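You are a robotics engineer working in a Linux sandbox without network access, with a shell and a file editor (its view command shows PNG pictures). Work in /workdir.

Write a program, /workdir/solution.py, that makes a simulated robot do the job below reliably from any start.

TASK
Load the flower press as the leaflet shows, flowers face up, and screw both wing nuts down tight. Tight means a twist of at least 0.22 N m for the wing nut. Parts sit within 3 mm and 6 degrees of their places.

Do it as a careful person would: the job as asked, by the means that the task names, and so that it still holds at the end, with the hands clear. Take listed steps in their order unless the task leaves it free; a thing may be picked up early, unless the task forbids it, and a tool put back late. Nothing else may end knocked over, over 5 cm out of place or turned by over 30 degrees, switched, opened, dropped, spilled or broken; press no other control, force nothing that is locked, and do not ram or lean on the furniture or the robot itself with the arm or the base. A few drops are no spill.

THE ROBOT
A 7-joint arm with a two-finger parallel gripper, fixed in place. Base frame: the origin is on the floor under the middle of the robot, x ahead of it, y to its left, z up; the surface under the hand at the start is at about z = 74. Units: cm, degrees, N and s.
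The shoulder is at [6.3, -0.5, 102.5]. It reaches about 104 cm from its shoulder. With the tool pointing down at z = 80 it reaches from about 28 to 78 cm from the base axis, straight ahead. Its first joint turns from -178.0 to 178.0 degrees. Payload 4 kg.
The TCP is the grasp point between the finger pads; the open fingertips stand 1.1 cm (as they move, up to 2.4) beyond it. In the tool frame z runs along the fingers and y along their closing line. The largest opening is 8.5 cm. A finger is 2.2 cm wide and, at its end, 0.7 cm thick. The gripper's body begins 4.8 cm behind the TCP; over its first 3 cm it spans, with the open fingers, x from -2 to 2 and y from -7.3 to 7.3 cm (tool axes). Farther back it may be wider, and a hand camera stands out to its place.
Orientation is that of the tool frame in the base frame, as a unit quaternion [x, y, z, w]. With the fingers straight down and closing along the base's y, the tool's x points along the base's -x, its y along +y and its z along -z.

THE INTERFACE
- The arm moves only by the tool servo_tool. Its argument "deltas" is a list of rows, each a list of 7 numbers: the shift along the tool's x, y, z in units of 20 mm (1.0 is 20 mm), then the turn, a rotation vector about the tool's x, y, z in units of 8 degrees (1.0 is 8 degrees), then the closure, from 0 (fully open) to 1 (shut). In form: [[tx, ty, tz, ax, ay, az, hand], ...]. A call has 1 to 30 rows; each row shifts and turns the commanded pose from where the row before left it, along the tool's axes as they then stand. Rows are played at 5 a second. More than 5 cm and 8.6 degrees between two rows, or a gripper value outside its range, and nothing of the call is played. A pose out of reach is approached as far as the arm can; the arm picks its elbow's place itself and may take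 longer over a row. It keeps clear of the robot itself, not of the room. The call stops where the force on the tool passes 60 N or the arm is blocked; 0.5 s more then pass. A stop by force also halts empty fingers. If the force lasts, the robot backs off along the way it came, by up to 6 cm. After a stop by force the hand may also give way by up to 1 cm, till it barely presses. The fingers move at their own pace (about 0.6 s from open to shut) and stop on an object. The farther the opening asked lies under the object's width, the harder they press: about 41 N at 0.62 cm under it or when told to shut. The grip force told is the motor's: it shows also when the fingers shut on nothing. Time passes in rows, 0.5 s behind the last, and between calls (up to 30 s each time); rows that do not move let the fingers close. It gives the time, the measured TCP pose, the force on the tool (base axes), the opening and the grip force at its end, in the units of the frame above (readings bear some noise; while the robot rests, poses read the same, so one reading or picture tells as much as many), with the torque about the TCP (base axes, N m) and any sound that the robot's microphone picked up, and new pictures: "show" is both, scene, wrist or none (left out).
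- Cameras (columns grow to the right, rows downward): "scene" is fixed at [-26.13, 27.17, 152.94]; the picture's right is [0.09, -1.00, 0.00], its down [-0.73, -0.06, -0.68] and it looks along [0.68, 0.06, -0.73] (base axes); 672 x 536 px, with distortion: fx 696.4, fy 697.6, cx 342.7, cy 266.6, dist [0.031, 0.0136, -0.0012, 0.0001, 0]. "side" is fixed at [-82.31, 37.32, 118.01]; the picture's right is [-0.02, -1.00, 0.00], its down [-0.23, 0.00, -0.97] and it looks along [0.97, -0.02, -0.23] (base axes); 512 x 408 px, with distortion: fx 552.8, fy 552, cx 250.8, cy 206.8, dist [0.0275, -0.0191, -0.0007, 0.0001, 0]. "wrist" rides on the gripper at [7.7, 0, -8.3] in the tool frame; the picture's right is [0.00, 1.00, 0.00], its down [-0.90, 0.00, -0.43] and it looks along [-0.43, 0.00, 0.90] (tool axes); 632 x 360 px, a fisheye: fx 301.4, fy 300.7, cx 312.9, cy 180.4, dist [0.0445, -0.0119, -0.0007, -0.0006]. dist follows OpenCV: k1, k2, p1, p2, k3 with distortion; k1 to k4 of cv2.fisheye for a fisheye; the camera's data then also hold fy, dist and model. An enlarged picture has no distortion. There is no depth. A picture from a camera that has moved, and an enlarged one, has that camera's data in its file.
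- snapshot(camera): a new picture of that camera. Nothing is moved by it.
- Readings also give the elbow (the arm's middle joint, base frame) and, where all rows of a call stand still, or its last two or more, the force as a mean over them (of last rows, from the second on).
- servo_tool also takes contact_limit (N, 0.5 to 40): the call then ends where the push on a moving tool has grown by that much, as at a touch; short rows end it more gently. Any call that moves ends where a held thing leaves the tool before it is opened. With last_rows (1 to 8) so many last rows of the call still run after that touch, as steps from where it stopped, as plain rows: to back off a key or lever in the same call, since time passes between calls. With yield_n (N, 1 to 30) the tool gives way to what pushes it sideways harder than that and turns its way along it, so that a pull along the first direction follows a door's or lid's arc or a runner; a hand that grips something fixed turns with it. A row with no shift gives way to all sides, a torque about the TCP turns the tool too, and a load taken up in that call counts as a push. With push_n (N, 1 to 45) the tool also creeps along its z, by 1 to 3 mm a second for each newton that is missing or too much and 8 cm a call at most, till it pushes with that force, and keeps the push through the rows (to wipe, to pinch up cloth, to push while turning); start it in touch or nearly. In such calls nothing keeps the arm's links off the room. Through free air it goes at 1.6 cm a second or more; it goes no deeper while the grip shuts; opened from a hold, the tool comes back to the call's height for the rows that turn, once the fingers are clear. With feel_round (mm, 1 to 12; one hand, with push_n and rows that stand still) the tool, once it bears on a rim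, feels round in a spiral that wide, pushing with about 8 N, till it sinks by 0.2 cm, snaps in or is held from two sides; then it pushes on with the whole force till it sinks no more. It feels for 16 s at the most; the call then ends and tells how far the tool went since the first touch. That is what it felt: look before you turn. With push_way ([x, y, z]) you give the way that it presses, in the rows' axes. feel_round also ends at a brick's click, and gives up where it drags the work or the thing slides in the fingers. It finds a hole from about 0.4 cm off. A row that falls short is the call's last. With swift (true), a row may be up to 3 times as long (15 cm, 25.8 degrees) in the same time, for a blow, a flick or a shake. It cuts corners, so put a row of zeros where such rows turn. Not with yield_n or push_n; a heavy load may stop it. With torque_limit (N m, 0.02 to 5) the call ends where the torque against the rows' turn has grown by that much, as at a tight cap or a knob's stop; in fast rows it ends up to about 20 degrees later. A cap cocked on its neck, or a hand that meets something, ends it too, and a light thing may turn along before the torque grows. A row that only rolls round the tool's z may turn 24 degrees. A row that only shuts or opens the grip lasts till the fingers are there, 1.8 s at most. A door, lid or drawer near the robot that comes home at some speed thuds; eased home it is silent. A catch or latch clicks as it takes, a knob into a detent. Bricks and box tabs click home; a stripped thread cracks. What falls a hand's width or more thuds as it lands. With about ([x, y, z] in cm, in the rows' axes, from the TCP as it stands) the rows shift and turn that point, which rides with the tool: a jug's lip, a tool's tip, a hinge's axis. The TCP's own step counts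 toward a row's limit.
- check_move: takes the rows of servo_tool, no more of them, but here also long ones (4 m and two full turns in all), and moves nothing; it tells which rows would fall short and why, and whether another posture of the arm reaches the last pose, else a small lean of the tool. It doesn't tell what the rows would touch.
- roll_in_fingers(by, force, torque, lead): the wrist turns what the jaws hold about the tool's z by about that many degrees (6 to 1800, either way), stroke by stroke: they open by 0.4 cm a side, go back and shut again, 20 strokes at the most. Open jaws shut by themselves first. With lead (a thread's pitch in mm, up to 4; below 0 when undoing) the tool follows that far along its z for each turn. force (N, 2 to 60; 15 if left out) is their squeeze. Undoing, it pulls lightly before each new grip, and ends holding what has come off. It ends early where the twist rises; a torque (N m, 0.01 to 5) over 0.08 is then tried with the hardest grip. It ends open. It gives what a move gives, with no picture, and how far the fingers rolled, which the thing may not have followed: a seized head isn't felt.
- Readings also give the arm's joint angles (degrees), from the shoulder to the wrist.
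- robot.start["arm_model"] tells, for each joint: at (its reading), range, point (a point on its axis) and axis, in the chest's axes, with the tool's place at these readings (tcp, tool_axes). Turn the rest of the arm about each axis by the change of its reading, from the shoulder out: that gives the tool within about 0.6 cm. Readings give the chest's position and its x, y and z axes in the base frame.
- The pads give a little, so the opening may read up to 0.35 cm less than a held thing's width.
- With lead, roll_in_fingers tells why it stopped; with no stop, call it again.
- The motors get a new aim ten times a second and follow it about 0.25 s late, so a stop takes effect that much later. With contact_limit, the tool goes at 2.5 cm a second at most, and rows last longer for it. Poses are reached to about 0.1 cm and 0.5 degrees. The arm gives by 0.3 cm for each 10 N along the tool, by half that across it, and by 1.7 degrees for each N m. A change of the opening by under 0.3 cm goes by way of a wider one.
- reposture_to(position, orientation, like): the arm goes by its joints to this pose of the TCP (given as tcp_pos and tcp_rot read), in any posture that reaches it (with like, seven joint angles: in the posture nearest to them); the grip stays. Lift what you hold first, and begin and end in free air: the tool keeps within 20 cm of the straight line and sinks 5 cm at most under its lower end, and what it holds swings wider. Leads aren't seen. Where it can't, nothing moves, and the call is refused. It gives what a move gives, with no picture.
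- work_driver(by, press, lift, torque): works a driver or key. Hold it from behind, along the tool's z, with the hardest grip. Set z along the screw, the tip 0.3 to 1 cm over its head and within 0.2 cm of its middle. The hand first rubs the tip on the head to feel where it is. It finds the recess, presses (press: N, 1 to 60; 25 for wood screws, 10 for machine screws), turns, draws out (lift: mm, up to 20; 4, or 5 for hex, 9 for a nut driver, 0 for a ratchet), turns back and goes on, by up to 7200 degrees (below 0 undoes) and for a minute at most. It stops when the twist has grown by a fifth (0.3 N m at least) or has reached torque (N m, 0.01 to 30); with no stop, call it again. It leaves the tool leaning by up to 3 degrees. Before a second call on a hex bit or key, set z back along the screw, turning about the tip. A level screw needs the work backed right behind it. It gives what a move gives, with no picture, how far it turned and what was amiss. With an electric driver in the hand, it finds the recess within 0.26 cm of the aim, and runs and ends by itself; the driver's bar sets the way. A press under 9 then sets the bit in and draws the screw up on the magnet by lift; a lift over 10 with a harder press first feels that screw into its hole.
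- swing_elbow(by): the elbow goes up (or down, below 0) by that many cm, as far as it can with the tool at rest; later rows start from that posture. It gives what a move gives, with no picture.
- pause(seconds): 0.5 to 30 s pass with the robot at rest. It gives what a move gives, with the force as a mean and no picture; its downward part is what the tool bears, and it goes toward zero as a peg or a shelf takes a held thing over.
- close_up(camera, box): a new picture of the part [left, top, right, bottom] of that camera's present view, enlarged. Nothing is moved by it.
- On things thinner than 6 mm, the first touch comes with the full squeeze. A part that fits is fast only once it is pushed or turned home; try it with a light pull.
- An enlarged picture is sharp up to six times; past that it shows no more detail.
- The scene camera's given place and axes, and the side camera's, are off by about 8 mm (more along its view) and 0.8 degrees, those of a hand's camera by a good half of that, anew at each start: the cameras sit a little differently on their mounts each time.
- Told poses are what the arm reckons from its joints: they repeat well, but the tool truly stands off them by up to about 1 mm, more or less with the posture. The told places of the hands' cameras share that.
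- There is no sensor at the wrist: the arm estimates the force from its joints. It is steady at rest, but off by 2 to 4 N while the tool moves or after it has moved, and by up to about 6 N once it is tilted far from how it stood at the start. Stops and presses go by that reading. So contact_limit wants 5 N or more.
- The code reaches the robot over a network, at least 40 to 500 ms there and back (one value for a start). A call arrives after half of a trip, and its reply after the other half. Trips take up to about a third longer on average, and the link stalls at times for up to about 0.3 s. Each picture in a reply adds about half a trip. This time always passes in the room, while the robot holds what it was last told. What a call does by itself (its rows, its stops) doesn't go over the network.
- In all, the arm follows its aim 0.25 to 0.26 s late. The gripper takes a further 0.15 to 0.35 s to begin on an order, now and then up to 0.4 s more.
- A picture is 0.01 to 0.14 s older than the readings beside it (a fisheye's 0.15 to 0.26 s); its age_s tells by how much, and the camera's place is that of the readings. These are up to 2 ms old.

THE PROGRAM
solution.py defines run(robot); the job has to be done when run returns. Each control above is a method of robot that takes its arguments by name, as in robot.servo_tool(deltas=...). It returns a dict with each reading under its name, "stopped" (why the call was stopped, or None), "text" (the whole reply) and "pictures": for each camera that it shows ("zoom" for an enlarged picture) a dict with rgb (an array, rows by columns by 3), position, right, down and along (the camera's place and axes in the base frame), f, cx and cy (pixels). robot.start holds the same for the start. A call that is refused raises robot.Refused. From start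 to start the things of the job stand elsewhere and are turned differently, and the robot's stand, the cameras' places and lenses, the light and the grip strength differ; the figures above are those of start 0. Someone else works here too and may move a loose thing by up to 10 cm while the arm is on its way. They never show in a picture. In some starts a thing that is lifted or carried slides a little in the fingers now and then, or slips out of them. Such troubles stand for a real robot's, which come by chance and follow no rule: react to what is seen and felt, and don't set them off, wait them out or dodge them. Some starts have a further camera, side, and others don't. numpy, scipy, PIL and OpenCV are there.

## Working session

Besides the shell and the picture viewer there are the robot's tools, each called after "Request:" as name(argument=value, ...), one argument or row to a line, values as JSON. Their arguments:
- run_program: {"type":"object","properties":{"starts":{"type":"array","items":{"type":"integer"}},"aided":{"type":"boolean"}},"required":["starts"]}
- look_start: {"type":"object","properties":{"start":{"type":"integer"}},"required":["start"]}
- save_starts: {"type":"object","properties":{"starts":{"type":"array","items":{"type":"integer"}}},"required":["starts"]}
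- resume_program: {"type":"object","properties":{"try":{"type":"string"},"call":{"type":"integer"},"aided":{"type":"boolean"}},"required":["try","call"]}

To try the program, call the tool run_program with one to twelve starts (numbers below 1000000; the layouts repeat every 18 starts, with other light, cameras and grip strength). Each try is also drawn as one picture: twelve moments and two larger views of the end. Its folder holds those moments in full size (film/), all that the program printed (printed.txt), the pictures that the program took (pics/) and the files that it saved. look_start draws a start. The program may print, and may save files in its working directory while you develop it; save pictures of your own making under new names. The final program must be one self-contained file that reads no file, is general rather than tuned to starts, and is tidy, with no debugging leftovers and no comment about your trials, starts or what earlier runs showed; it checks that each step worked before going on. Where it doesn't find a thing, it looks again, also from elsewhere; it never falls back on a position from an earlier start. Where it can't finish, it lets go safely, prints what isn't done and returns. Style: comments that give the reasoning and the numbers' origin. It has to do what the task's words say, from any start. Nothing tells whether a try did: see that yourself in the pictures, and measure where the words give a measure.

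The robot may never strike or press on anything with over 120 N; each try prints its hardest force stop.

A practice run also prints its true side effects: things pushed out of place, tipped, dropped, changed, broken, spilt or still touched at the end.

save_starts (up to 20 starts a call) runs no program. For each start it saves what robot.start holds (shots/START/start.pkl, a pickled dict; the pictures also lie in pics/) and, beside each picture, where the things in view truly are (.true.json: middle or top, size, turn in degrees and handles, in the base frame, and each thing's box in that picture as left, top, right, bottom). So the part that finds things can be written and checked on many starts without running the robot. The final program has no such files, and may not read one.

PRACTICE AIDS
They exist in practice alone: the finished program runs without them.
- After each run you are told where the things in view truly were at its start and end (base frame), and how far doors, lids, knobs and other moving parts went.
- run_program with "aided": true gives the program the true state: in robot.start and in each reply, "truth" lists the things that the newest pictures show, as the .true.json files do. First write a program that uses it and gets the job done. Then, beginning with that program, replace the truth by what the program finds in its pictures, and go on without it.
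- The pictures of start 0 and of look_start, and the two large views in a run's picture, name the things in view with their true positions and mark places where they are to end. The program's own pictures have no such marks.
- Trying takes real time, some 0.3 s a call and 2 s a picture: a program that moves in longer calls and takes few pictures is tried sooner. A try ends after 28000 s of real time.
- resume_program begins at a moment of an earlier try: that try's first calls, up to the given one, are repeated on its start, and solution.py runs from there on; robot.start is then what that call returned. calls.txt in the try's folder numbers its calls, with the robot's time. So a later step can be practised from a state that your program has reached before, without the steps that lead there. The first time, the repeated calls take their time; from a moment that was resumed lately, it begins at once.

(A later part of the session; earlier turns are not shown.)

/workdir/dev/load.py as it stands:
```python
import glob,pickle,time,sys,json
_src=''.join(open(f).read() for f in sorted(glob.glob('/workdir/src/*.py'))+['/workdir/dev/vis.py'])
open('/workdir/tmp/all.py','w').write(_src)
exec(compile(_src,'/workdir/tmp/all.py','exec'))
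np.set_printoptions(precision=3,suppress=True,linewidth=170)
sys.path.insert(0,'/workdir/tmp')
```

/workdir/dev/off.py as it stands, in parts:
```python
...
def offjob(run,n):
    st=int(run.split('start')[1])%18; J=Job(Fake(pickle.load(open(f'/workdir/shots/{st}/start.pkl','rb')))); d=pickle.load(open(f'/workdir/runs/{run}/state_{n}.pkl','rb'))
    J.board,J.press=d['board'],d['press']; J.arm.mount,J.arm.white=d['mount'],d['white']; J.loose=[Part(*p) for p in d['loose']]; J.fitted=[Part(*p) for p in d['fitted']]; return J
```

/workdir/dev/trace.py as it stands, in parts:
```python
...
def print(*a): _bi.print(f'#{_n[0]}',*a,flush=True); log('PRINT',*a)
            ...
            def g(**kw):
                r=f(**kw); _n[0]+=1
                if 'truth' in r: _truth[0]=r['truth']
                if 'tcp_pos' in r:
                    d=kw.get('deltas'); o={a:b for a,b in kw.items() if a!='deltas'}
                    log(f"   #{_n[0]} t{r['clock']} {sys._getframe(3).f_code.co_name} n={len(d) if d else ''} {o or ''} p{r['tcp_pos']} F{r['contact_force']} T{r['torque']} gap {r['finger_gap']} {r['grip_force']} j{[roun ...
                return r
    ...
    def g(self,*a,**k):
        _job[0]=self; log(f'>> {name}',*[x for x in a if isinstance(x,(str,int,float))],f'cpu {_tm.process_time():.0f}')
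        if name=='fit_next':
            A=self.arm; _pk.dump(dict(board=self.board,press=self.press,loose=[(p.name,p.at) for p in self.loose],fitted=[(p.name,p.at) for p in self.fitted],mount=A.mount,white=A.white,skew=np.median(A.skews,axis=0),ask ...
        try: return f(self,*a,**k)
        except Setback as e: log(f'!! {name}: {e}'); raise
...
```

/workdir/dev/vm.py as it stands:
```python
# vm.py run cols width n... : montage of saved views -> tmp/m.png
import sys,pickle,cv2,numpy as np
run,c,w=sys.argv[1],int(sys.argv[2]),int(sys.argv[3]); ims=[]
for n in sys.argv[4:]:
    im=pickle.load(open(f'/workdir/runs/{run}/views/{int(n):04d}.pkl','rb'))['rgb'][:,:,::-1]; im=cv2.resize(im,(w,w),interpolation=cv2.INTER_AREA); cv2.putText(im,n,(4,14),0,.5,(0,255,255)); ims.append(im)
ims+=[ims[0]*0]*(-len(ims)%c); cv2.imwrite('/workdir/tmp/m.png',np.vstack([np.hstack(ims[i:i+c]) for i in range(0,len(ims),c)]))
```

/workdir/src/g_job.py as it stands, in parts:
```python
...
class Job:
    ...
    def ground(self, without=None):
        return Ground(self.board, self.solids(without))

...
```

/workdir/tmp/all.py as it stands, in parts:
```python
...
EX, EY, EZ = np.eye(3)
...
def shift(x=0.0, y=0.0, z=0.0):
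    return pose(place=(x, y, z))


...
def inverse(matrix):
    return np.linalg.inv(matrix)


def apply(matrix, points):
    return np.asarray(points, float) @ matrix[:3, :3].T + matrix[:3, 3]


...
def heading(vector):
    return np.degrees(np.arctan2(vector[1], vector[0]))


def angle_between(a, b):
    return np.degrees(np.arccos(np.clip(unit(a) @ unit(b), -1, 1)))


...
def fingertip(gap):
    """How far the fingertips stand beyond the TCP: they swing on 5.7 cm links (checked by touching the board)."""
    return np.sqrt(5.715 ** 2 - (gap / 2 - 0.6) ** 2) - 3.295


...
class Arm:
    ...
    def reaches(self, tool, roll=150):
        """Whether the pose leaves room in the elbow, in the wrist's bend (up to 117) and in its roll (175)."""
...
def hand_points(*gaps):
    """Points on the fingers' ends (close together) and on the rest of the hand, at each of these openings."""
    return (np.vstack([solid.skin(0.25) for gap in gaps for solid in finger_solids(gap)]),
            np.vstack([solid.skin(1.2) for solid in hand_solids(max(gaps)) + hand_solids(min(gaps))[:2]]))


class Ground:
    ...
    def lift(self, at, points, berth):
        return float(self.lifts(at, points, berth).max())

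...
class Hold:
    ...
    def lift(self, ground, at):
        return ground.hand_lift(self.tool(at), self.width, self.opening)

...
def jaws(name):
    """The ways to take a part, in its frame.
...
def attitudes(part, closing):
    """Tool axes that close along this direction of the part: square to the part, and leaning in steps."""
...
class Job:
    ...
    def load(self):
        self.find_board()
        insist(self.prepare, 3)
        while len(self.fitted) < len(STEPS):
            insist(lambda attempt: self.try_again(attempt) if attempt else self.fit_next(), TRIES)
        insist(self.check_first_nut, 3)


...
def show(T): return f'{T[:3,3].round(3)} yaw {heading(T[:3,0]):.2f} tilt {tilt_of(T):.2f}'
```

```bash
cd /workdir; ls runs/024_start8/views; grep -v FIT runs/024_start8/trace.txt | sed -n 14,42p | cut -c1-210; python3 dev/vm.py 024_start8 4 300 15 27 40 51 62 73 90
```

```text
0005.pkl
0015.pkl
0020.pkl
0027.pkl
0033.pkl
0040.pkl
0046.pkl
0051.pkl
0057.pkl
0062.pkl
0067.pkl
0073.pkl
0079.pkl
0090.pkl
   #14 t802.4 follow n=13  p[43.54, 38.16, 84.84] F[0.0, 0.7, -2.1] T[-0.21, 0.05, -0.1] gap 1.79 0.0 j[-10, 84, 9, 55, -97]  ['mean force: [0.25, 0.17, -1.86]']
PRINT push 10 sq 0.12 spare 0.6 share 1.00: z -0.01 F 10.5 -> z 0.14 F 9.0 gap 1.79 grip 0.6 | up 2.43: F -2.1 gap 1.79 grip 0.0
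   #15 look r=3.5
   #16 t803.8 grip n=1  p[43.54, 38.16, 84.84] F[0.4, 0.3, -2.3] T[-0.13, 0.13, -0.06] gap 2.99 0.1 j[-10, 84, 9, 55, -97]  ['mean force: [0.35, 0.37, -2.11]']
   #17 t805.2 follow n=4  p[43.54, 38.17, 86.83] F[0.3, 0.2, -0.2] T[-0.17, 0.06, -0.01] gap 2.99 0.1 j[-11, 82, 8, 58, -97]  ['mean force: [0.19, 0.55, -0.69]']
   #18 t806.4 grip n=1  p[43.55, 38.15, 86.94] F[0.9, -0.3, -0.4] T[-0.06, 0.19, -0.01] gap 2.47 0.0 j[-11, 82, 8, 58, -97]  ['mean force: [0.66, -0.29, -0.3]']
   #19 t808.2 follow n=5  p[43.48, 38.15, 85.32] F[0.1, 0.7, 2.4] T[-0.12, 0.02, -0.05] gap 2.47 0.0 j[-10, 84, 8, 55, -97]  ['mean force: [0.17, 0.51, 2.15]']
   #20 look r=2.5
   #21 t811.4 follow n=11 {'contact_limit': 7} p[43.41, 38.08, 82.77] F[0.7, 0.2, 1.5] T[-0.2, 0.03, 0.06] gap 2.47 0.0 j[-10, 85, 8, 52, -97]  ['mean force: [0.92, 0.18, 1.61]']
   #22 t812.6 settle n=3  p[43.51, 38.06, 82.67] F[0.4, 0.6, -0.1] T[-0.17, 0.04, 0.11] gap 2.47 0.0 j[-10, 84, 9, 53, -97]  ['mean force: [0.48, 0.36, 0.04]']
   #23 t813.9 settle n=3  p[43.46, 38.02, 82.66] F[0.9, -0.5, -0.7] T[0.08, 0.16, 0.11] gap 2.47 0.2 j[-10, 85, 9, 52, -97]  ['mean force: [0.53, 0.09, -0.24]']
   #24 t815.5 trial n=5 {'push_n': 10} p[43.48, 38.07, 82.39] F[-2.4, -3.4, 11.0] T[0.04, 0.0, 0.17] gap 2.52 1.3 j[-10, 85, 9, 51, -97]  ['mean force: [-1.79, -2.62, 8.72]']
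   #25 t816.7 grip n=1  p[43.48, 38.09, 82.43] F[-1.4, -1.0, 10.7] T[-0.06, -0.01, 0.17] gap 1.77 6.9 j[-10, 85, 9, 51, -97]  ['mean force: [-2.08, -2.58, 11.08]']
   #26 t820.0 follow n=13  p[43.45, 38.01, 84.85] F[0.7, 0.4, -3.1] T[-0.11, 0.1, -0.06] gap 1.77 5.4 j[-10, 84, 8, 54, -97]  ['mean force: [0.83, 0.3, -2.93]']
PRINT push 10 sq 0.2 spare 0.6 share 1.00: z -0.01 F 11.0 -> z 0.03 F 10.7 gap 1.77 grip 6.9 | up 2.45: F -3.1 gap 1.77 grip 5.4
   #27 look r=3.5
   #28 t822.8 follow n=10 {'contact_limit': 7} p[43.53, 38.08, 82.52] F[-0.2, 0.9, 1.6] T[-0.27, -0.01, -0.07] gap 1.77 5.9 j[-9, 85, 8, 52, -97]  ['mean force: [-0.28, 0.75, 1.69]']
   #29 t824.0 grip n=1  p[43.55, 38.07, 82.52] F[1.1, 1.2, 1.9] T[-0.36, 0.16, -0.09] gap 2.99 0.1 j[-10, 85, 8, 52, -96]  ['mean force: [0.45, 1.17, 1.86]']
   #30 t825.5 follow n=4  p[43.5, 38.01, 84.46] F[-0.7, 0.6, -0.8] T[-0.16, -0.23, 0.01] gap 2.99 0.1 j[-10, 84, 8, 54, -96]  ['mean force: [-0.3, 0.29, -0.84]']
   #31 t826.7 grip n=1  p[43.5, 38.01, 84.45] F[-0.8, 0.8, -0.7] T[-0.22, -0.22, -0.04] gap 2.47 0.1 j[-10, 84, 8, 54, -96]  ['mean force: [-0.78, 0.68, -0.83]']
   #32 t828.8 follow n=6  p[43.45, 38.13, 85.42] F[0.0, 0.9, 0.1] T[-0.12, -0.04, -0.02] gap 2.47 0.1 j[-9, 83, 8, 56, -96]  ['mean force: [0.52, 0.93, 0.05]']
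   #33 look r=2.5
   #34 t831.8 follow n=11 {'contact_limit': 7} p[43.55, 38.0, 82.77] F[0.6, -1.4, 1.0] T[0.25, 0.03, -0.05] gap 2.47 0.0 j[-9, 85, 8, 52, -97]  ['mean force: [0.41, -1.05, 1.19]']
   #35 t833.1 settle n=3  p[43.52, 38.0, 82.7] F[-0.5, -0.9, 0.9] T[0.1, -0.19, -0.09] gap 2.47 0.2 j[-9, 85, 8, 51, -96]  ['mean force: [-0.26, -1.13, 0.91]']
   #36 t834.3 settle n=3  p[43.56, 38.0, 82.61] F[-0.3, -0.8, 1.4] T[0.15, -0.07, 0.02] gap 2.47 0.0 j[-9, 85, 8, 52, -96]  ['mean force: [-0.66, -0.76, 1.31]']
   #37 t835.9 trial n=5 {'push_n': 15} p[43.63, 38.09, 82.36] F[-1.9, -3.2, 16.2] T[0.0, 0.22, -0.16] gap 2.55 2.9 j[-9, 85, 8, 52, -96]  ['mean force: [-1.79, -2.97, 11.64]']
   #38 t837.1 grip n=1  p[43.63, 38.09, 82.41] F[-2.3, -1.6, 16.6] T[-0.17, 0.15, -0.13] gap 1.77 5.7 j[-9, 85, 8, 52, -96]  ['mean force: [-1.99, -1.98, 15.86]']
   #39 t840.4 follow n=13  p[43.61, 37.99, 84.55] F[-0.1, -0.5, -0.4] T[0.01, -0.09, -0.15] gap 1.77 5.1 j[-9, 84, 7, 54, -96]  ['mean force: [0.05, -0.27, -0.71]']
PRINT push 15 sq 0.3 spare 0.6 share 1.00: z -0.04 F 16.2 -> z 0.01 F 16.6 gap 1.77 grip 5.7 | up 2.15: F -0.4 gap 1.77 grip 5.1
```

View /workdir/tmp/m.png

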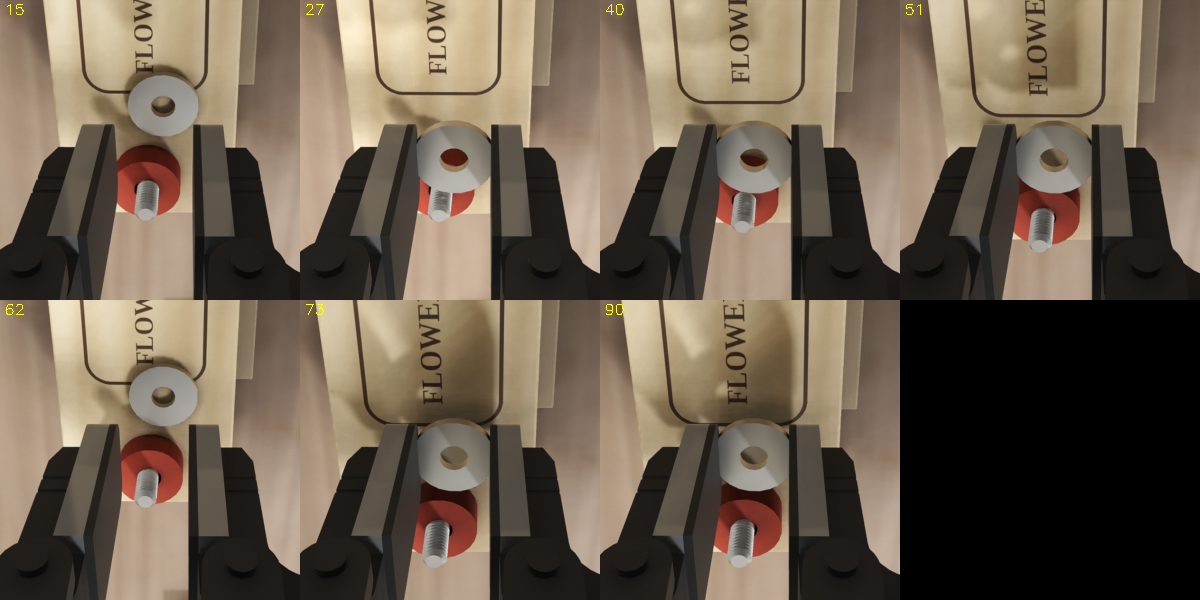

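```bash
cd /workdir; grep -v FIT runs/024_start8/trace.txt | grep -E "#(4[6-9]|5[0-9]|6[0-9]|7[0-2]|8[5-9]) " | cut -c1-175
```

```text
   #46 look r=2.5
   #47 t852.2 follow n=11 {'contact_limit': 7} p[43.55, 37.96, 82.75] F[0.3, 0.3, -0.4] T[0.03, -0.1, -0.02] gap 2.52 0.1 j[-8, 85, 7, 52, -96]  ['mean force: [-0.13, 0.69, 0.
   #48 t853.9 trial n=5 {'push_n': 25} p[43.58, 38.03, 82.35] F[-4.1, -3.6, 24.8] T[-0.26, 0.04, -0.09] gap 2.65 4.7 j[-8, 85, 7, 51, -96]  ['mean force: [-3.09, -2.68, 17.35]
   #49 t854.9 grip n=1  p[43.54, 38.01, 82.39] F[-5.0, -4.5, 24.6] T[-0.11, 0.13, -0.03] gap 1.79 5.8 j[-8, 86, 7, 51, -96]  ['mean force: [-4.56, -4.39, 24.84]']
   #50 t858.1 follow n=13  p[43.59, 38.0, 83.89] F[-0.1, 0.8, -1.0] T[-0.16, -0.18, -0.06] gap 1.77 2.8 j[-8, 85, 7, 53, -96]  ['mean force: [-0.15, 0.44, -1.15]']
   #51 look r=3.5
   #52 t860.6 follow n=8 {'contact_limit': 7} p[43.48, 37.96, 82.53] F[-0.1, 0.1, 0.7] T[-0.13, -0.14, 0.0] gap 1.77 3.4 j[-8, 85, 6, 52, -95]  ['mean force: [-0.46, 0.42, 0.3
   #53 t861.8 grip n=1  p[43.48, 37.96, 82.53] F[-0.4, 0.3, 0.8] T[-0.2, -0.16, 0.01] gap 2.99 0.1 j[-8, 85, 6, 52, -95]  ['mean force: [-0.35, 0.08, 0.65]']
   #54 t863.3 follow n=4  p[43.49, 37.98, 84.54] F[1.7, 1.9, -0.6] T[-0.37, 0.14, 0.03] gap 2.99 0.0 j[-8, 84, 6, 55, -95]  ['mean force: [1.33, 1.64, -0.85]']
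   #55 t864.3 grip n=1  p[43.48, 37.98, 84.52] F[1.3, 2.1, -0.8] T[-0.39, 0.08, 0.01] gap 2.52 0.0 j[-8, 84, 6, 55, -95]  ['mean force: [1.42, 1.92, -0.69]']
   #56 t866.3 follow n=6  p[43.55, 37.99, 85.44] F[1.5, 0.9, 0.8] T[-0.09, 0.15, -0.03] gap 2.52 0.0 j[-8, 83, 6, 56, -95]  ['mean force: [1.32, 1.0, 0.83]']
   #57 look r=2.5
   #58 t869.4 follow n=11 {'contact_limit': 7} p[43.48, 37.97, 82.7] F[0.3, 1.0, 1.8] T[-0.2, 0.0, 0.0] gap 2.52 0.0 j[-7, 86, 6, 51, -95]  ['mean force: [0.41, 1.02, 1.97]']
   #59 t871.7 trial n=5 {'push_n': 25} p[43.73, 38.24, 82.3] F[-0.3, 0.1, 19.7] T[-0.28, 0.2, -0.04] gap 3.25 2.9 j[-7, 86, 6, 50, -95]  ['mean force: [-1.89, -0.85, 18.76]']
   #60 t872.8 grip n=1  p[43.52, 38.07, 82.48] F[-0.7, -1.3, 3.1] T[-0.22, 0.1, -0.02] gap 1.72 10.8 j[-7, 86, 6, 51, -95] stopped in row 1: the held thing left the tool; the 
   #61 t876.0 follow n=13  p[43.52, 38.13, 85.35] F[1.1, 0.5, -0.2] T[-0.14, 0.13, -0.04] gap 1.61 0.0 j[-7, 84, 6, 55, -94]  ['mean force: [0.71, 0.77, -0.03]']
   #62 look r=3.5
   #63 t877.4 grip n=1  p[43.52, 38.13, 85.34] F[1.0, 0.4, -0.1] T[-0.12, 0.15, -0.02] gap 2.99 0.2 j[-7, 84, 6, 55, -94]  ['mean force: [0.83, 0.48, -0.03]']
   #64 t878.8 follow n=4  p[43.51, 38.09, 87.4] F[-0.4, 0.1, -0.2] T[0.01, -0.18, 0.02] gap 2.99 0.0 j[-7, 83, 5, 57, -94]  ['mean force: [-0.29, -0.14, -0.35]']
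   #65 t880.0 grip n=1  p[43.5, 38.1, 87.39] F[-0.3, 0.2, -0.1] T[-0.02, -0.15, -0.04] gap 2.47 0.1 j[-7, 83, 5, 57, -94]  ['mean force: [-0.22, 0.08, -0.16]']
   #66 t881.9 follow n=5  p[43.52, 37.9, 85.39] F[-0.7, 0.2, 1.1] T[-0.05, -0.24, 0.0] gap 2.47 0.0 j[-7, 84, 6, 55, -94]  ['mean force: [-0.77, 0.34, 1.3]']
   #67 look r=2.5
   #68 t885.0 follow n=11 {'contact_limit': 7} p[43.51, 38.08, 82.77] F[0.5, 0.5, -0.1] T[-0.05, 0.1, -0.05] gap 2.47 0.1 j[-6, 85, 6, 52, -95]  ['mean force: [0.53, 0.4, -0.1
   #69 t886.2 settle n=3  p[43.47, 37.99, 82.69] F[-0.3, -0.1, -0.5] T[0.07, 0.0, 0.0] gap 2.47 0.1 j[-6, 85, 5, 52, -94]  ['mean force: [0.04, -0.22, -0.42]']
   #70 t888.3 trial n=5 {'push_n': 35} p[43.44, 38.15, 82.32] F[-6.0, -6.6, 33.4] T[-0.13, 0.35, -0.06] gap 2.65 8.7 j[-6, 85, 5, 51, -95]  ['mean force: [-4.58, -5.13, 24.78]
   #71 t889.9 grip n=1  p[43.62, 38.31, 82.37] F[-4.0, -3.9, 32.9] T[-0.18, 0.23, -0.23] gap 1.77 14.9 j[-6, 85, 5, 51, -95]  ['mean force: [-4.7, -4.78, 32.97]']
   #72 t893.1 follow n=13  p[43.48, 38.0, 83.28] F[-0.1, 0.4, -1.4] T[-0.06, 0.05, 0.03] gap 1.77 13.7 j[-6, 85, 5, 53, -94]  ['mean force: [-0.11, 0.23, -1.47]']
   #85 t910.0 settle n=3  p[43.48, 38.01, 82.57] F[0.7, -0.1, 1.1] T[0.1, 0.05, 0.02] gap 2.52 0.1 j[-5, 85, 4, 52, -94]  ['mean force: [0.29, -0.47, 1.24]']
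   #86 t911.2 settle n=3  p[43.56, 38.1, 82.69] F[0.4, -0.2, 0.6] T[0.1, 0.03, 0.04] gap 2.52 0.0 j[-5, 85, 4, 52, -94]  ['mean force: [0.46, -0.23, 0.53]']
   #87 t913.4 trial n=5 {'push_n': 35} p[43.79, 38.41, 82.28] F[-2.6, -3.0, 31.9] T[-0.11, 0.01, -0.01] gap 2.68 4.9 j[-5, 85, 5, 51, -94]  ['mean force: [-3.88, -4.05, 26.01]
   #88 t915.2 grip n=1  p[43.72, 38.3, 82.4] F[-4.3, -4.8, 32.5] T[-0.17, -0.05, -0.05] gap 1.77 30.7 j[-5, 85, 4, 51, -94]  ['mean force: [-4.24, -4.58, 32.19]']
   #89 t918.4 follow n=13  p[43.58, 38.06, 83.31] F[0.7, 0.7, -0.9] T[-0.09, 0.11, 0.04] gap 1.77 30.5 j[-4, 85, 4, 53, -94]  ['mean force: [0.45, 0.75, -0.91]']
```

```bash
cd /workdir; cat dev/g.sh dev/off.py; dev/g.sh 022_start9 'GRASP|TRUE|FOUND|DROPPED|PRINT' 170 | tail -32; ls runs/022_start9/*.pkl
```

```text
#!/bin/bash
# g.sh run regex [width]: filtered, compacted trace
grep -E "$2" /workdir/runs/$1/trace.txt | sed -e 's/  */ /g; s/\[ /[/g; s/ \]/]/g; s/PRINT Trying again/--/; s/ cpu.*//' | sed -E 's/([0-9]\.[0-9][0-9])[0-9]+/\1/g; s/(yaw -?[0-9]+)\.[0-9]+/\1/g; s/(tilt -?[0-9]+)\.[0-9]+/\1/g' | cut -c1-${3:-160}
# offline helpers: exec(open('/workdir/dev/off.py').read())
exec(open('/workdir/dev/load.py').read())
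import subprocess
def loadview(f,mount=None,white=None):
    d=pickle.load(open(f,'rb')); cam=d['camera'] if mount is None else d['tool']@mount
    v=View({**d,'rgb':d['rgb']/(d['white'] if white is None else white)},cam,d['tool'],[s.placed(d['tool']) for s in finger_solids(d['gap'])+hand_solids(d['gap'])[:4]]); v.point=d['point']; v.name=f; return v
def state(run,k=0): return pickle.load(open(sorted(glob.glob(f'/workdir/runs/{run}/state_*'),key=lambda f:int(f.split('_')[-1][:-4]))[k],'rb'))
class Fake:
    def __init__(s,d): s.start=d
def settool(A,T): A.reading=dict(A.reading,tcp_pos=T[:3,3],tcp_rot=Rotation.from_matrix(T[:3,:3]).as_quat())
def offjob(run,n):
    st=int(run.split('start')[1])%18; J=Job(Fake(pickle.load(open(f'/workdir/shots/{st}/start.pkl','rb')))); d=pickle.load(open(f'/workdir/runs/{run}/state_{n}.pkl','rb'))
    J.board,J.press=d['board'],d['press']; J.arm.mount,J.arm.white=d['mount'],d['white']; J.loose=[Part(*p) for p in d['loose']]; J.fitted=[Part(*p) for p in d['fitted']]; return J
TRUE buffer [-5.9 -0. 5.3] tilt 0
FOUND buffer [2.6 4.4 0.4] tilt 0 [344, 356]
TRUE washer [-2.8 -9.5 1.1] tilt 0
TRUE washer [2.8 -9.4 1.1] tilt 0
FOUND washer [-2.8 -9.4 1.] tilt 0 [344, 356]
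FOUND washer [2.8 -9.4 1.] tilt 0 [344, 356]
TRUE wing nut [-9.3 7.5 1.] tilt 0
TRUE wing nut [6.5 -13.8 1.] tilt 0
FOUND wing nut [6.5 -13.7 1.] tilt 0 [344, 356]
FOUND wing nut [-9.3 7.4 0.9] tilt 0 [344, 356]
GRASP none [2.55 4.37 0.01] yaw 44 tilt 0
--: there was no room to take the buffer.
TRUE buffer [2.6 4.3 0.5] tilt 0
TRUE buffer [-5.9 -0. 5.3] tilt 0
--: no buffer is in sight.
TRUE buffer [2.6 4.3 0.5] tilt 0
TRUE buffer [-5.9 -0. 5.3] tilt 0
--: no buffer is in sight.
TRUE buffer [2.6 4.3 0.5] tilt 0
TRUE buffer [-5.9 -0. 5.3] tilt 0
FOUND buffer [2.6 4.3 0.4] tilt 0 [493, 505]
TRUE washer [-2.8 -9.5 1.1] tilt 0
TRUE washer [2.8 -9.4 1.1] tilt 0
FOUND washer [-2.8 -9.5 1.] tilt 0 [493, 505]
FOUND washer [2.8 -9.5 1.] tilt 0 [493, 505]
TRUE wing nut [-9.3 7.5 1.] tilt 0
TRUE wing nut [6.5 -13.8 1.] tilt 0
FOUND wing nut [6.5 -13.9 0.9] tilt 0 [493, 505]
FOUND wing nut [-9.3 7.4 0.9] tilt 0 [493, 505]
GRASP none [2.55 4.28 0.01] yaw 44 tilt 0
PRINT STOPPED there was no room to take the buffer 9
PRINT end
runs/022_start9/state_108.pkl
runs/022_start9/state_126.pkl
runs/022_start9/state_152.pkl
runs/022_start9/state_171.pkl
runs/022_start9/state_193.pkl
runs/022_start9/state_213.pkl
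runs/022_start9/state_252.pkl
runs/022_start9/state_278.pkl
runs/022_start9/state_307.pkl
runs/022_start9/state_336.pkl
runs/022_start9/state_388.pkl
runs/022_start9/state_441.pkl
runs/022_start9/state_46.pkl
runs/022_start9/state_485.pkl
runs/022_start9/state_546.pkl
runs/022_start9/state_71.pkl
runs/022_start9/state_89.pkl
```

```bash
cd /workdir; cat > tmp/a1.py <<'EOF'
exec(open('/workdir/dev/off.py').read())
J=offjob('022_start9',546); A=J.arm
print(show(J.board), A.shoulder)
part=[p for p in J.loose if p.name=='buffer'][0]; g=J.ground(without=part)
print(np.linalg.norm((part.middle-A.shoulder)[:2]), heading(part.middle-A.shoulder))
for closing,width,middle,half,depth,cost in jaws('buffer')[:12]:
    row=[]
    for att in attitudes(part,closing):
        tool=shift(*apply(part.at,middle))@att@shift(0,0,depth-fingertip(width))
        if A.reaches(tool):
            f,r=hand_points(width,width+.6)
            row.append((round(max(g.lift(tool,f,.1),g.lift(tool,r,.8)+.4),2),round(g.lift(tool,f,.1),2),round(angle_between(tool[:3,2],-EZ))))
    print(round(heading(apply(inverse(J.board)@part.at,closing)-apply(inverse(J.board)@part.at,(0,0,0)))),len(row),sorted(row)[:3])
EOF
python3 tmp/a1.py; python3 dev/vm.py 022_start9 4 300 $(ls runs/022_start9/views | sed 's/.pkl//' | awk '$1>505 && $1<530' | head -4)
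```

```text
[46.305 49.852 75.098] yaw -44.93 tilt 0.00 [  6.    -0.01 102.48]
68.17571502499634 48.53931526397407
45 21 [(4.61, 4.61, 7), (4.61, 4.61, 7), (4.69, 4.69, 0)]
60 22 [(4.67, 4.67, 7), (4.67, 4.67, 7), (4.69, 4.69, 0)]
75 24 [(4.69, 4.69, 0), (4.69, 4.69, 0), (4.69, 4.69, 0)]
90 28 [(4.69, 4.69, 0), (4.69, 4.69, 0), (4.69, 4.69, 0)]
105 26 [(4.69, 4.69, 0), (4.69, 4.69, 0), (4.69, 4.69, 0)]
120 22 [(4.67, 4.67, 7), (4.67, 4.67, 7), (4.69, 4.69, 0)]
135 22 [(4.61, 4.61, 7), (4.61, 4.61, 7), (4.69, 4.69, 0)]
150 20 [(4.55, 4.55, 7), (4.55, 4.55, 7), (4.69, 4.69, 0)]
165 10 [(1.29, 0.87, 0), (1.29, 0.87, 0), (3.86, 3.86, 7)]
180 10 [(1.29, 0.59, 0), (1.29, 0.59, 0), (1.55, 0.72, 7)]
-165 10 [(1.29, 0.87, 0), (1.29, 0.87, 0), (3.86, 3.86, 7)]
-150 11 [(4.55, 4.55, 7), (4.69, 4.69, 0), (4.69, 4.69, 0)]
```

View /workdir/tmp/m.png

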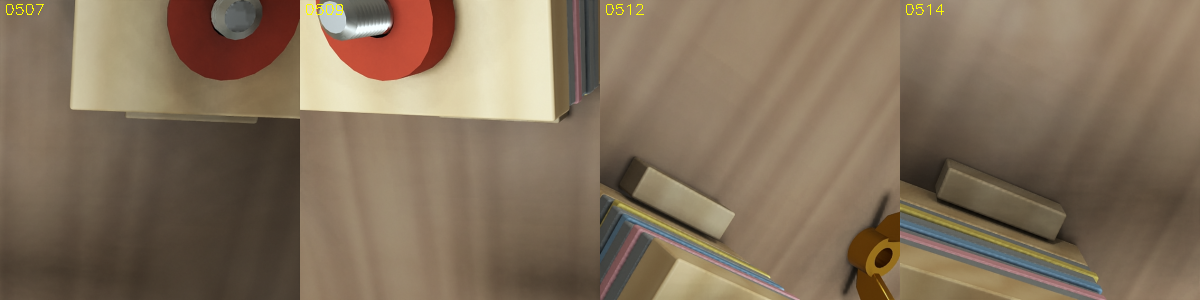

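```bash
cd /workdir; grep -c "drag_clear" runs/02[012]_*/trace.txt runs/019*/trace.txt; cat > tmp/a2.py <<'EOF'
import pickle,glob,numpy as np
last=None
for f in sorted(glob.glob('/workdir/runs/022_start8/views/*.pkl')):
    t=pickle.load(open(f,'rb'))['truth'] or []
    s=[(x['name'][:6],x['centre'],x['tilt']) for x in t if x['name'] in('washer','rubber buffer') and np.hypot(x['centre'][0]-41.6,x['centre'][1]-27)<6]
    if s and s!=last and int(f[-8:-4])>200: print(f[-8:-4],s)
    last=s or last
EOF
python3 tmp/a2.py | cut -c1-200 | head -24; dev/g.sh 022_start8 'DROPPED|PRINT|>> (take|lay_down)' 130 | tail -32 | head -22
```

```text
runs/020_start10/trace.txt:0
runs/021_start1/trace.txt:0
runs/021_start2/trace.txt:2
runs/021_start5/trace.txt:0
runs/021_start6/trace.txt:0
runs/022_start12/trace.txt:0
runs/022_start7/trace.txt:0
runs/022_start8/trace.txt:0
runs/022_start9/trace.txt:5
runs/019_start10/trace.txt:0
runs/019_start11/trace.txt:0
runs/019_start13/trace.txt:0
runs/019_start3/trace.txt:0
0283 [('washer', [37.6, 31.0, 76.2], 0), ('washer', [41.6, 27.0, 76.2], 0)]
0311 [('washer', [37.6, 31.0, 76.2], 0), ('rubber', [38.2, 25.9, 75.6], 0), ('washer', [41.6, 27.0, 76.2], 0)]
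0341 [('washer', [37.6, 31.0, 76.2], 0), ('washer', [41.0, 26.8, 76.0], 62)]
0366 [('washer', [41.0, 26.8, 76.0], 62)]
0434 [('washer', [41.0, 26.8, 76.0], 61)]
>> take
DROPPED buffer 7 8 [-5.41 -0.45 8.20] yaw 40 tilt 0
--: the buffer has slipped from the fingers.
>> take
>> take
>> lay_down
DROPPED buffer 20 25 [1.81 -13.55 3.27] yaw 27 tilt 8
--: the arm stopped short (None).
>> take
>> take
DROPPED washer 7 8 [-5.49 -0.46 8.21] yaw 40 tilt 0
--: the washer has slipped from the fingers.
>> take
--: the fingers did not close on the washer.
>> take
--: the fingers did not close on the washer.
>> take
--: the washer has slipped from the fingers.
>> take
--: the fingers did not close on the washer.
>> take
--: the fingers did not close on the washer.
```

```bash
cd /workdir; awk '/#30[89] /{f=1} f{print} /#341 /{exit}' runs/022_start8/trace.txt | grep -v "look r\|FIT.*small_pose" | sed -e 's/  */ /g; s/\[ /[/g; s/ \]/]/g; s/\[.mean force.*//; s/ T\[[^]]*\]//; s/ j\[[^]]*\]//' | cut -c1-190 | head -40
```

```text
 #308 t596.0 _play n=11 p[37.3, 21.62, 90.12] F[2.5, 1.0, -1.9] gap 1.27 0.2 
>> check_seated buffer 5.9 1 cpu 102
 #309 t597.8 _play n=1 p[37.3, 21.63, 90.12] F[2.4, 1.2, -1.7] gap 8.53 0.0 
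 #310 t601.1 _play n=12 p[49.15, 30.19, 88.87] F[-1.5, 0.0, 0.5] gap 8.53 0.0 
FIT 131 check_seated buffer share 0.05 at [5.977 0.028 4.76] yaw -0.02 tilt 0.01 moved [-0.003 -0.026 -0.058] [0. -0. 0.]
!! check_seated: the buffer does not lie on its seat
>> free_hand cpu 103
 #312 t603.2 _play n=6 p[49.13, 30.17, 91.36] F[-0.8, 1.0, -0.8] gap 8.53 0.2 
 #313 t604.0 _play n=1 p[49.13, 30.17, 91.37] F[-1.1, 0.5, -0.8] gap 8.53 0.1 
 #314 t606.2 _play n=7 p[41.41, 30.83, 98.14] F[-0.9, 0.0, -0.3] gap 8.53 0.0 
 #316 t610.4 _play n=16 p[49.79, 23.73, 98.14] F[-0.6, -0.1, -0.2] gap 8.53 0.0 
 #318 t614.6 _play n=16 p[53.42, 15.99, 98.12] F[0.2, 1.4, 0.0] gap 8.53 0.0 
 #320 t618.9 _play n=16 p[54.03, 19.49, 98.11] F[-0.3, 0.0, -0.8] gap 8.53 0.0 
 #322 t622.1 _play n=11 p[34.43, 39.37, 98.04] F[-0.6, 0.0, 0.5] gap 8.53 0.0 
 #324 t626.4 _play n=16 p[26.49, 42.87, 98.18] F[0.2, 0.7, 0.4] gap 8.53 0.1 
 #326 t630.6 _play n=16 p[30.05, 43.53, 98.2] F[-0.4, 0.9, 1.6] gap 8.53 0.0 
>> check_plates cpu 104
TRUE buffer [-5.8 -0.1 5.3] tilt 0
TRUE buffer [1.2 -12.8 0.5] tilt 0
>> inspect buffer 0 cpu 105
 #328 t634.7 _play n=11 p[38.15, 20.84, 84.25] F[0.3, 1.0, -0.2] gap 8.53 0.1 
 #330 t636.7 _play n=5 p[43.13, 25.88, 84.26] F[0.6, -0.3, 0.1] gap 8.53 0.0 
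FOUND buffer [1.3 -12.6 0.4] tilt 0 [315, 327]
>> fit_next cpu 106
>> take cpu 106
GRASP buffer w 1.91 open 3.01 tool [1.263 -12.607 2.548] yaw 135.01 tilt 180.00 roll -51 in hand [0. 0. 2.509] yaw 90.00 tilt 180.00 next 0.0
 #332 t639.2 _play n=1 p[43.12, 25.83, 84.26] F[-0.6, 0.6, -0.1] gap 3.07 0.0 
 #333 t642.0 _play n=10 p[38.32, 25.97, 80.68] F[0.3, -0.6, 0.4] gap 3.07 0.0 
FIT 136 take buffer share 0.98 at [1.269 -12.678 0.062] yaw 45.01 tilt 0.13 moved [-0.046 -0.054 0.023] [0.1 0. -0.]
FIT 137 take buffer share 0.98 at [1.269 -12.678 0.062] yaw 45.01 tilt 0.14 moved [0.024 0.086 0.162] [0.1 0.1 0.]
 #335 t645.4 _play n=12 {'contact_limit': 7} p[38.27, 25.88, 77.87] F[0.4, 1.1, 2.1] gap 3.04 0.2 
 #336 t646.6 _play n=3 p[38.2, 25.94, 77.78] F[0.4, 0.9, 1.3] gap 3.07 0.1 
 #337 t647.8 _play n=3 p[38.27, 25.91, 77.7] F[-0.3, 0.2, 0.8] gap 3.07 0.1 
 #338 t649.2 _play n=1 p[38.27, 25.91, 77.7] F[-0.7, -0.2, 0.5] gap 1.92 29.9 
 #339 t651.1 _play n=5 p[38.21, 25.9, 79.24] F[-0.1, 0.7, -0.9] gap 1.92 29.8 
>> thread_on 5.9 cpu 107
 #340 t654.7 _play n=13 p[50.5, 31.06, 85.82] F[-0.2, -0.2, -1.2] gap 1.92 29.6 
```

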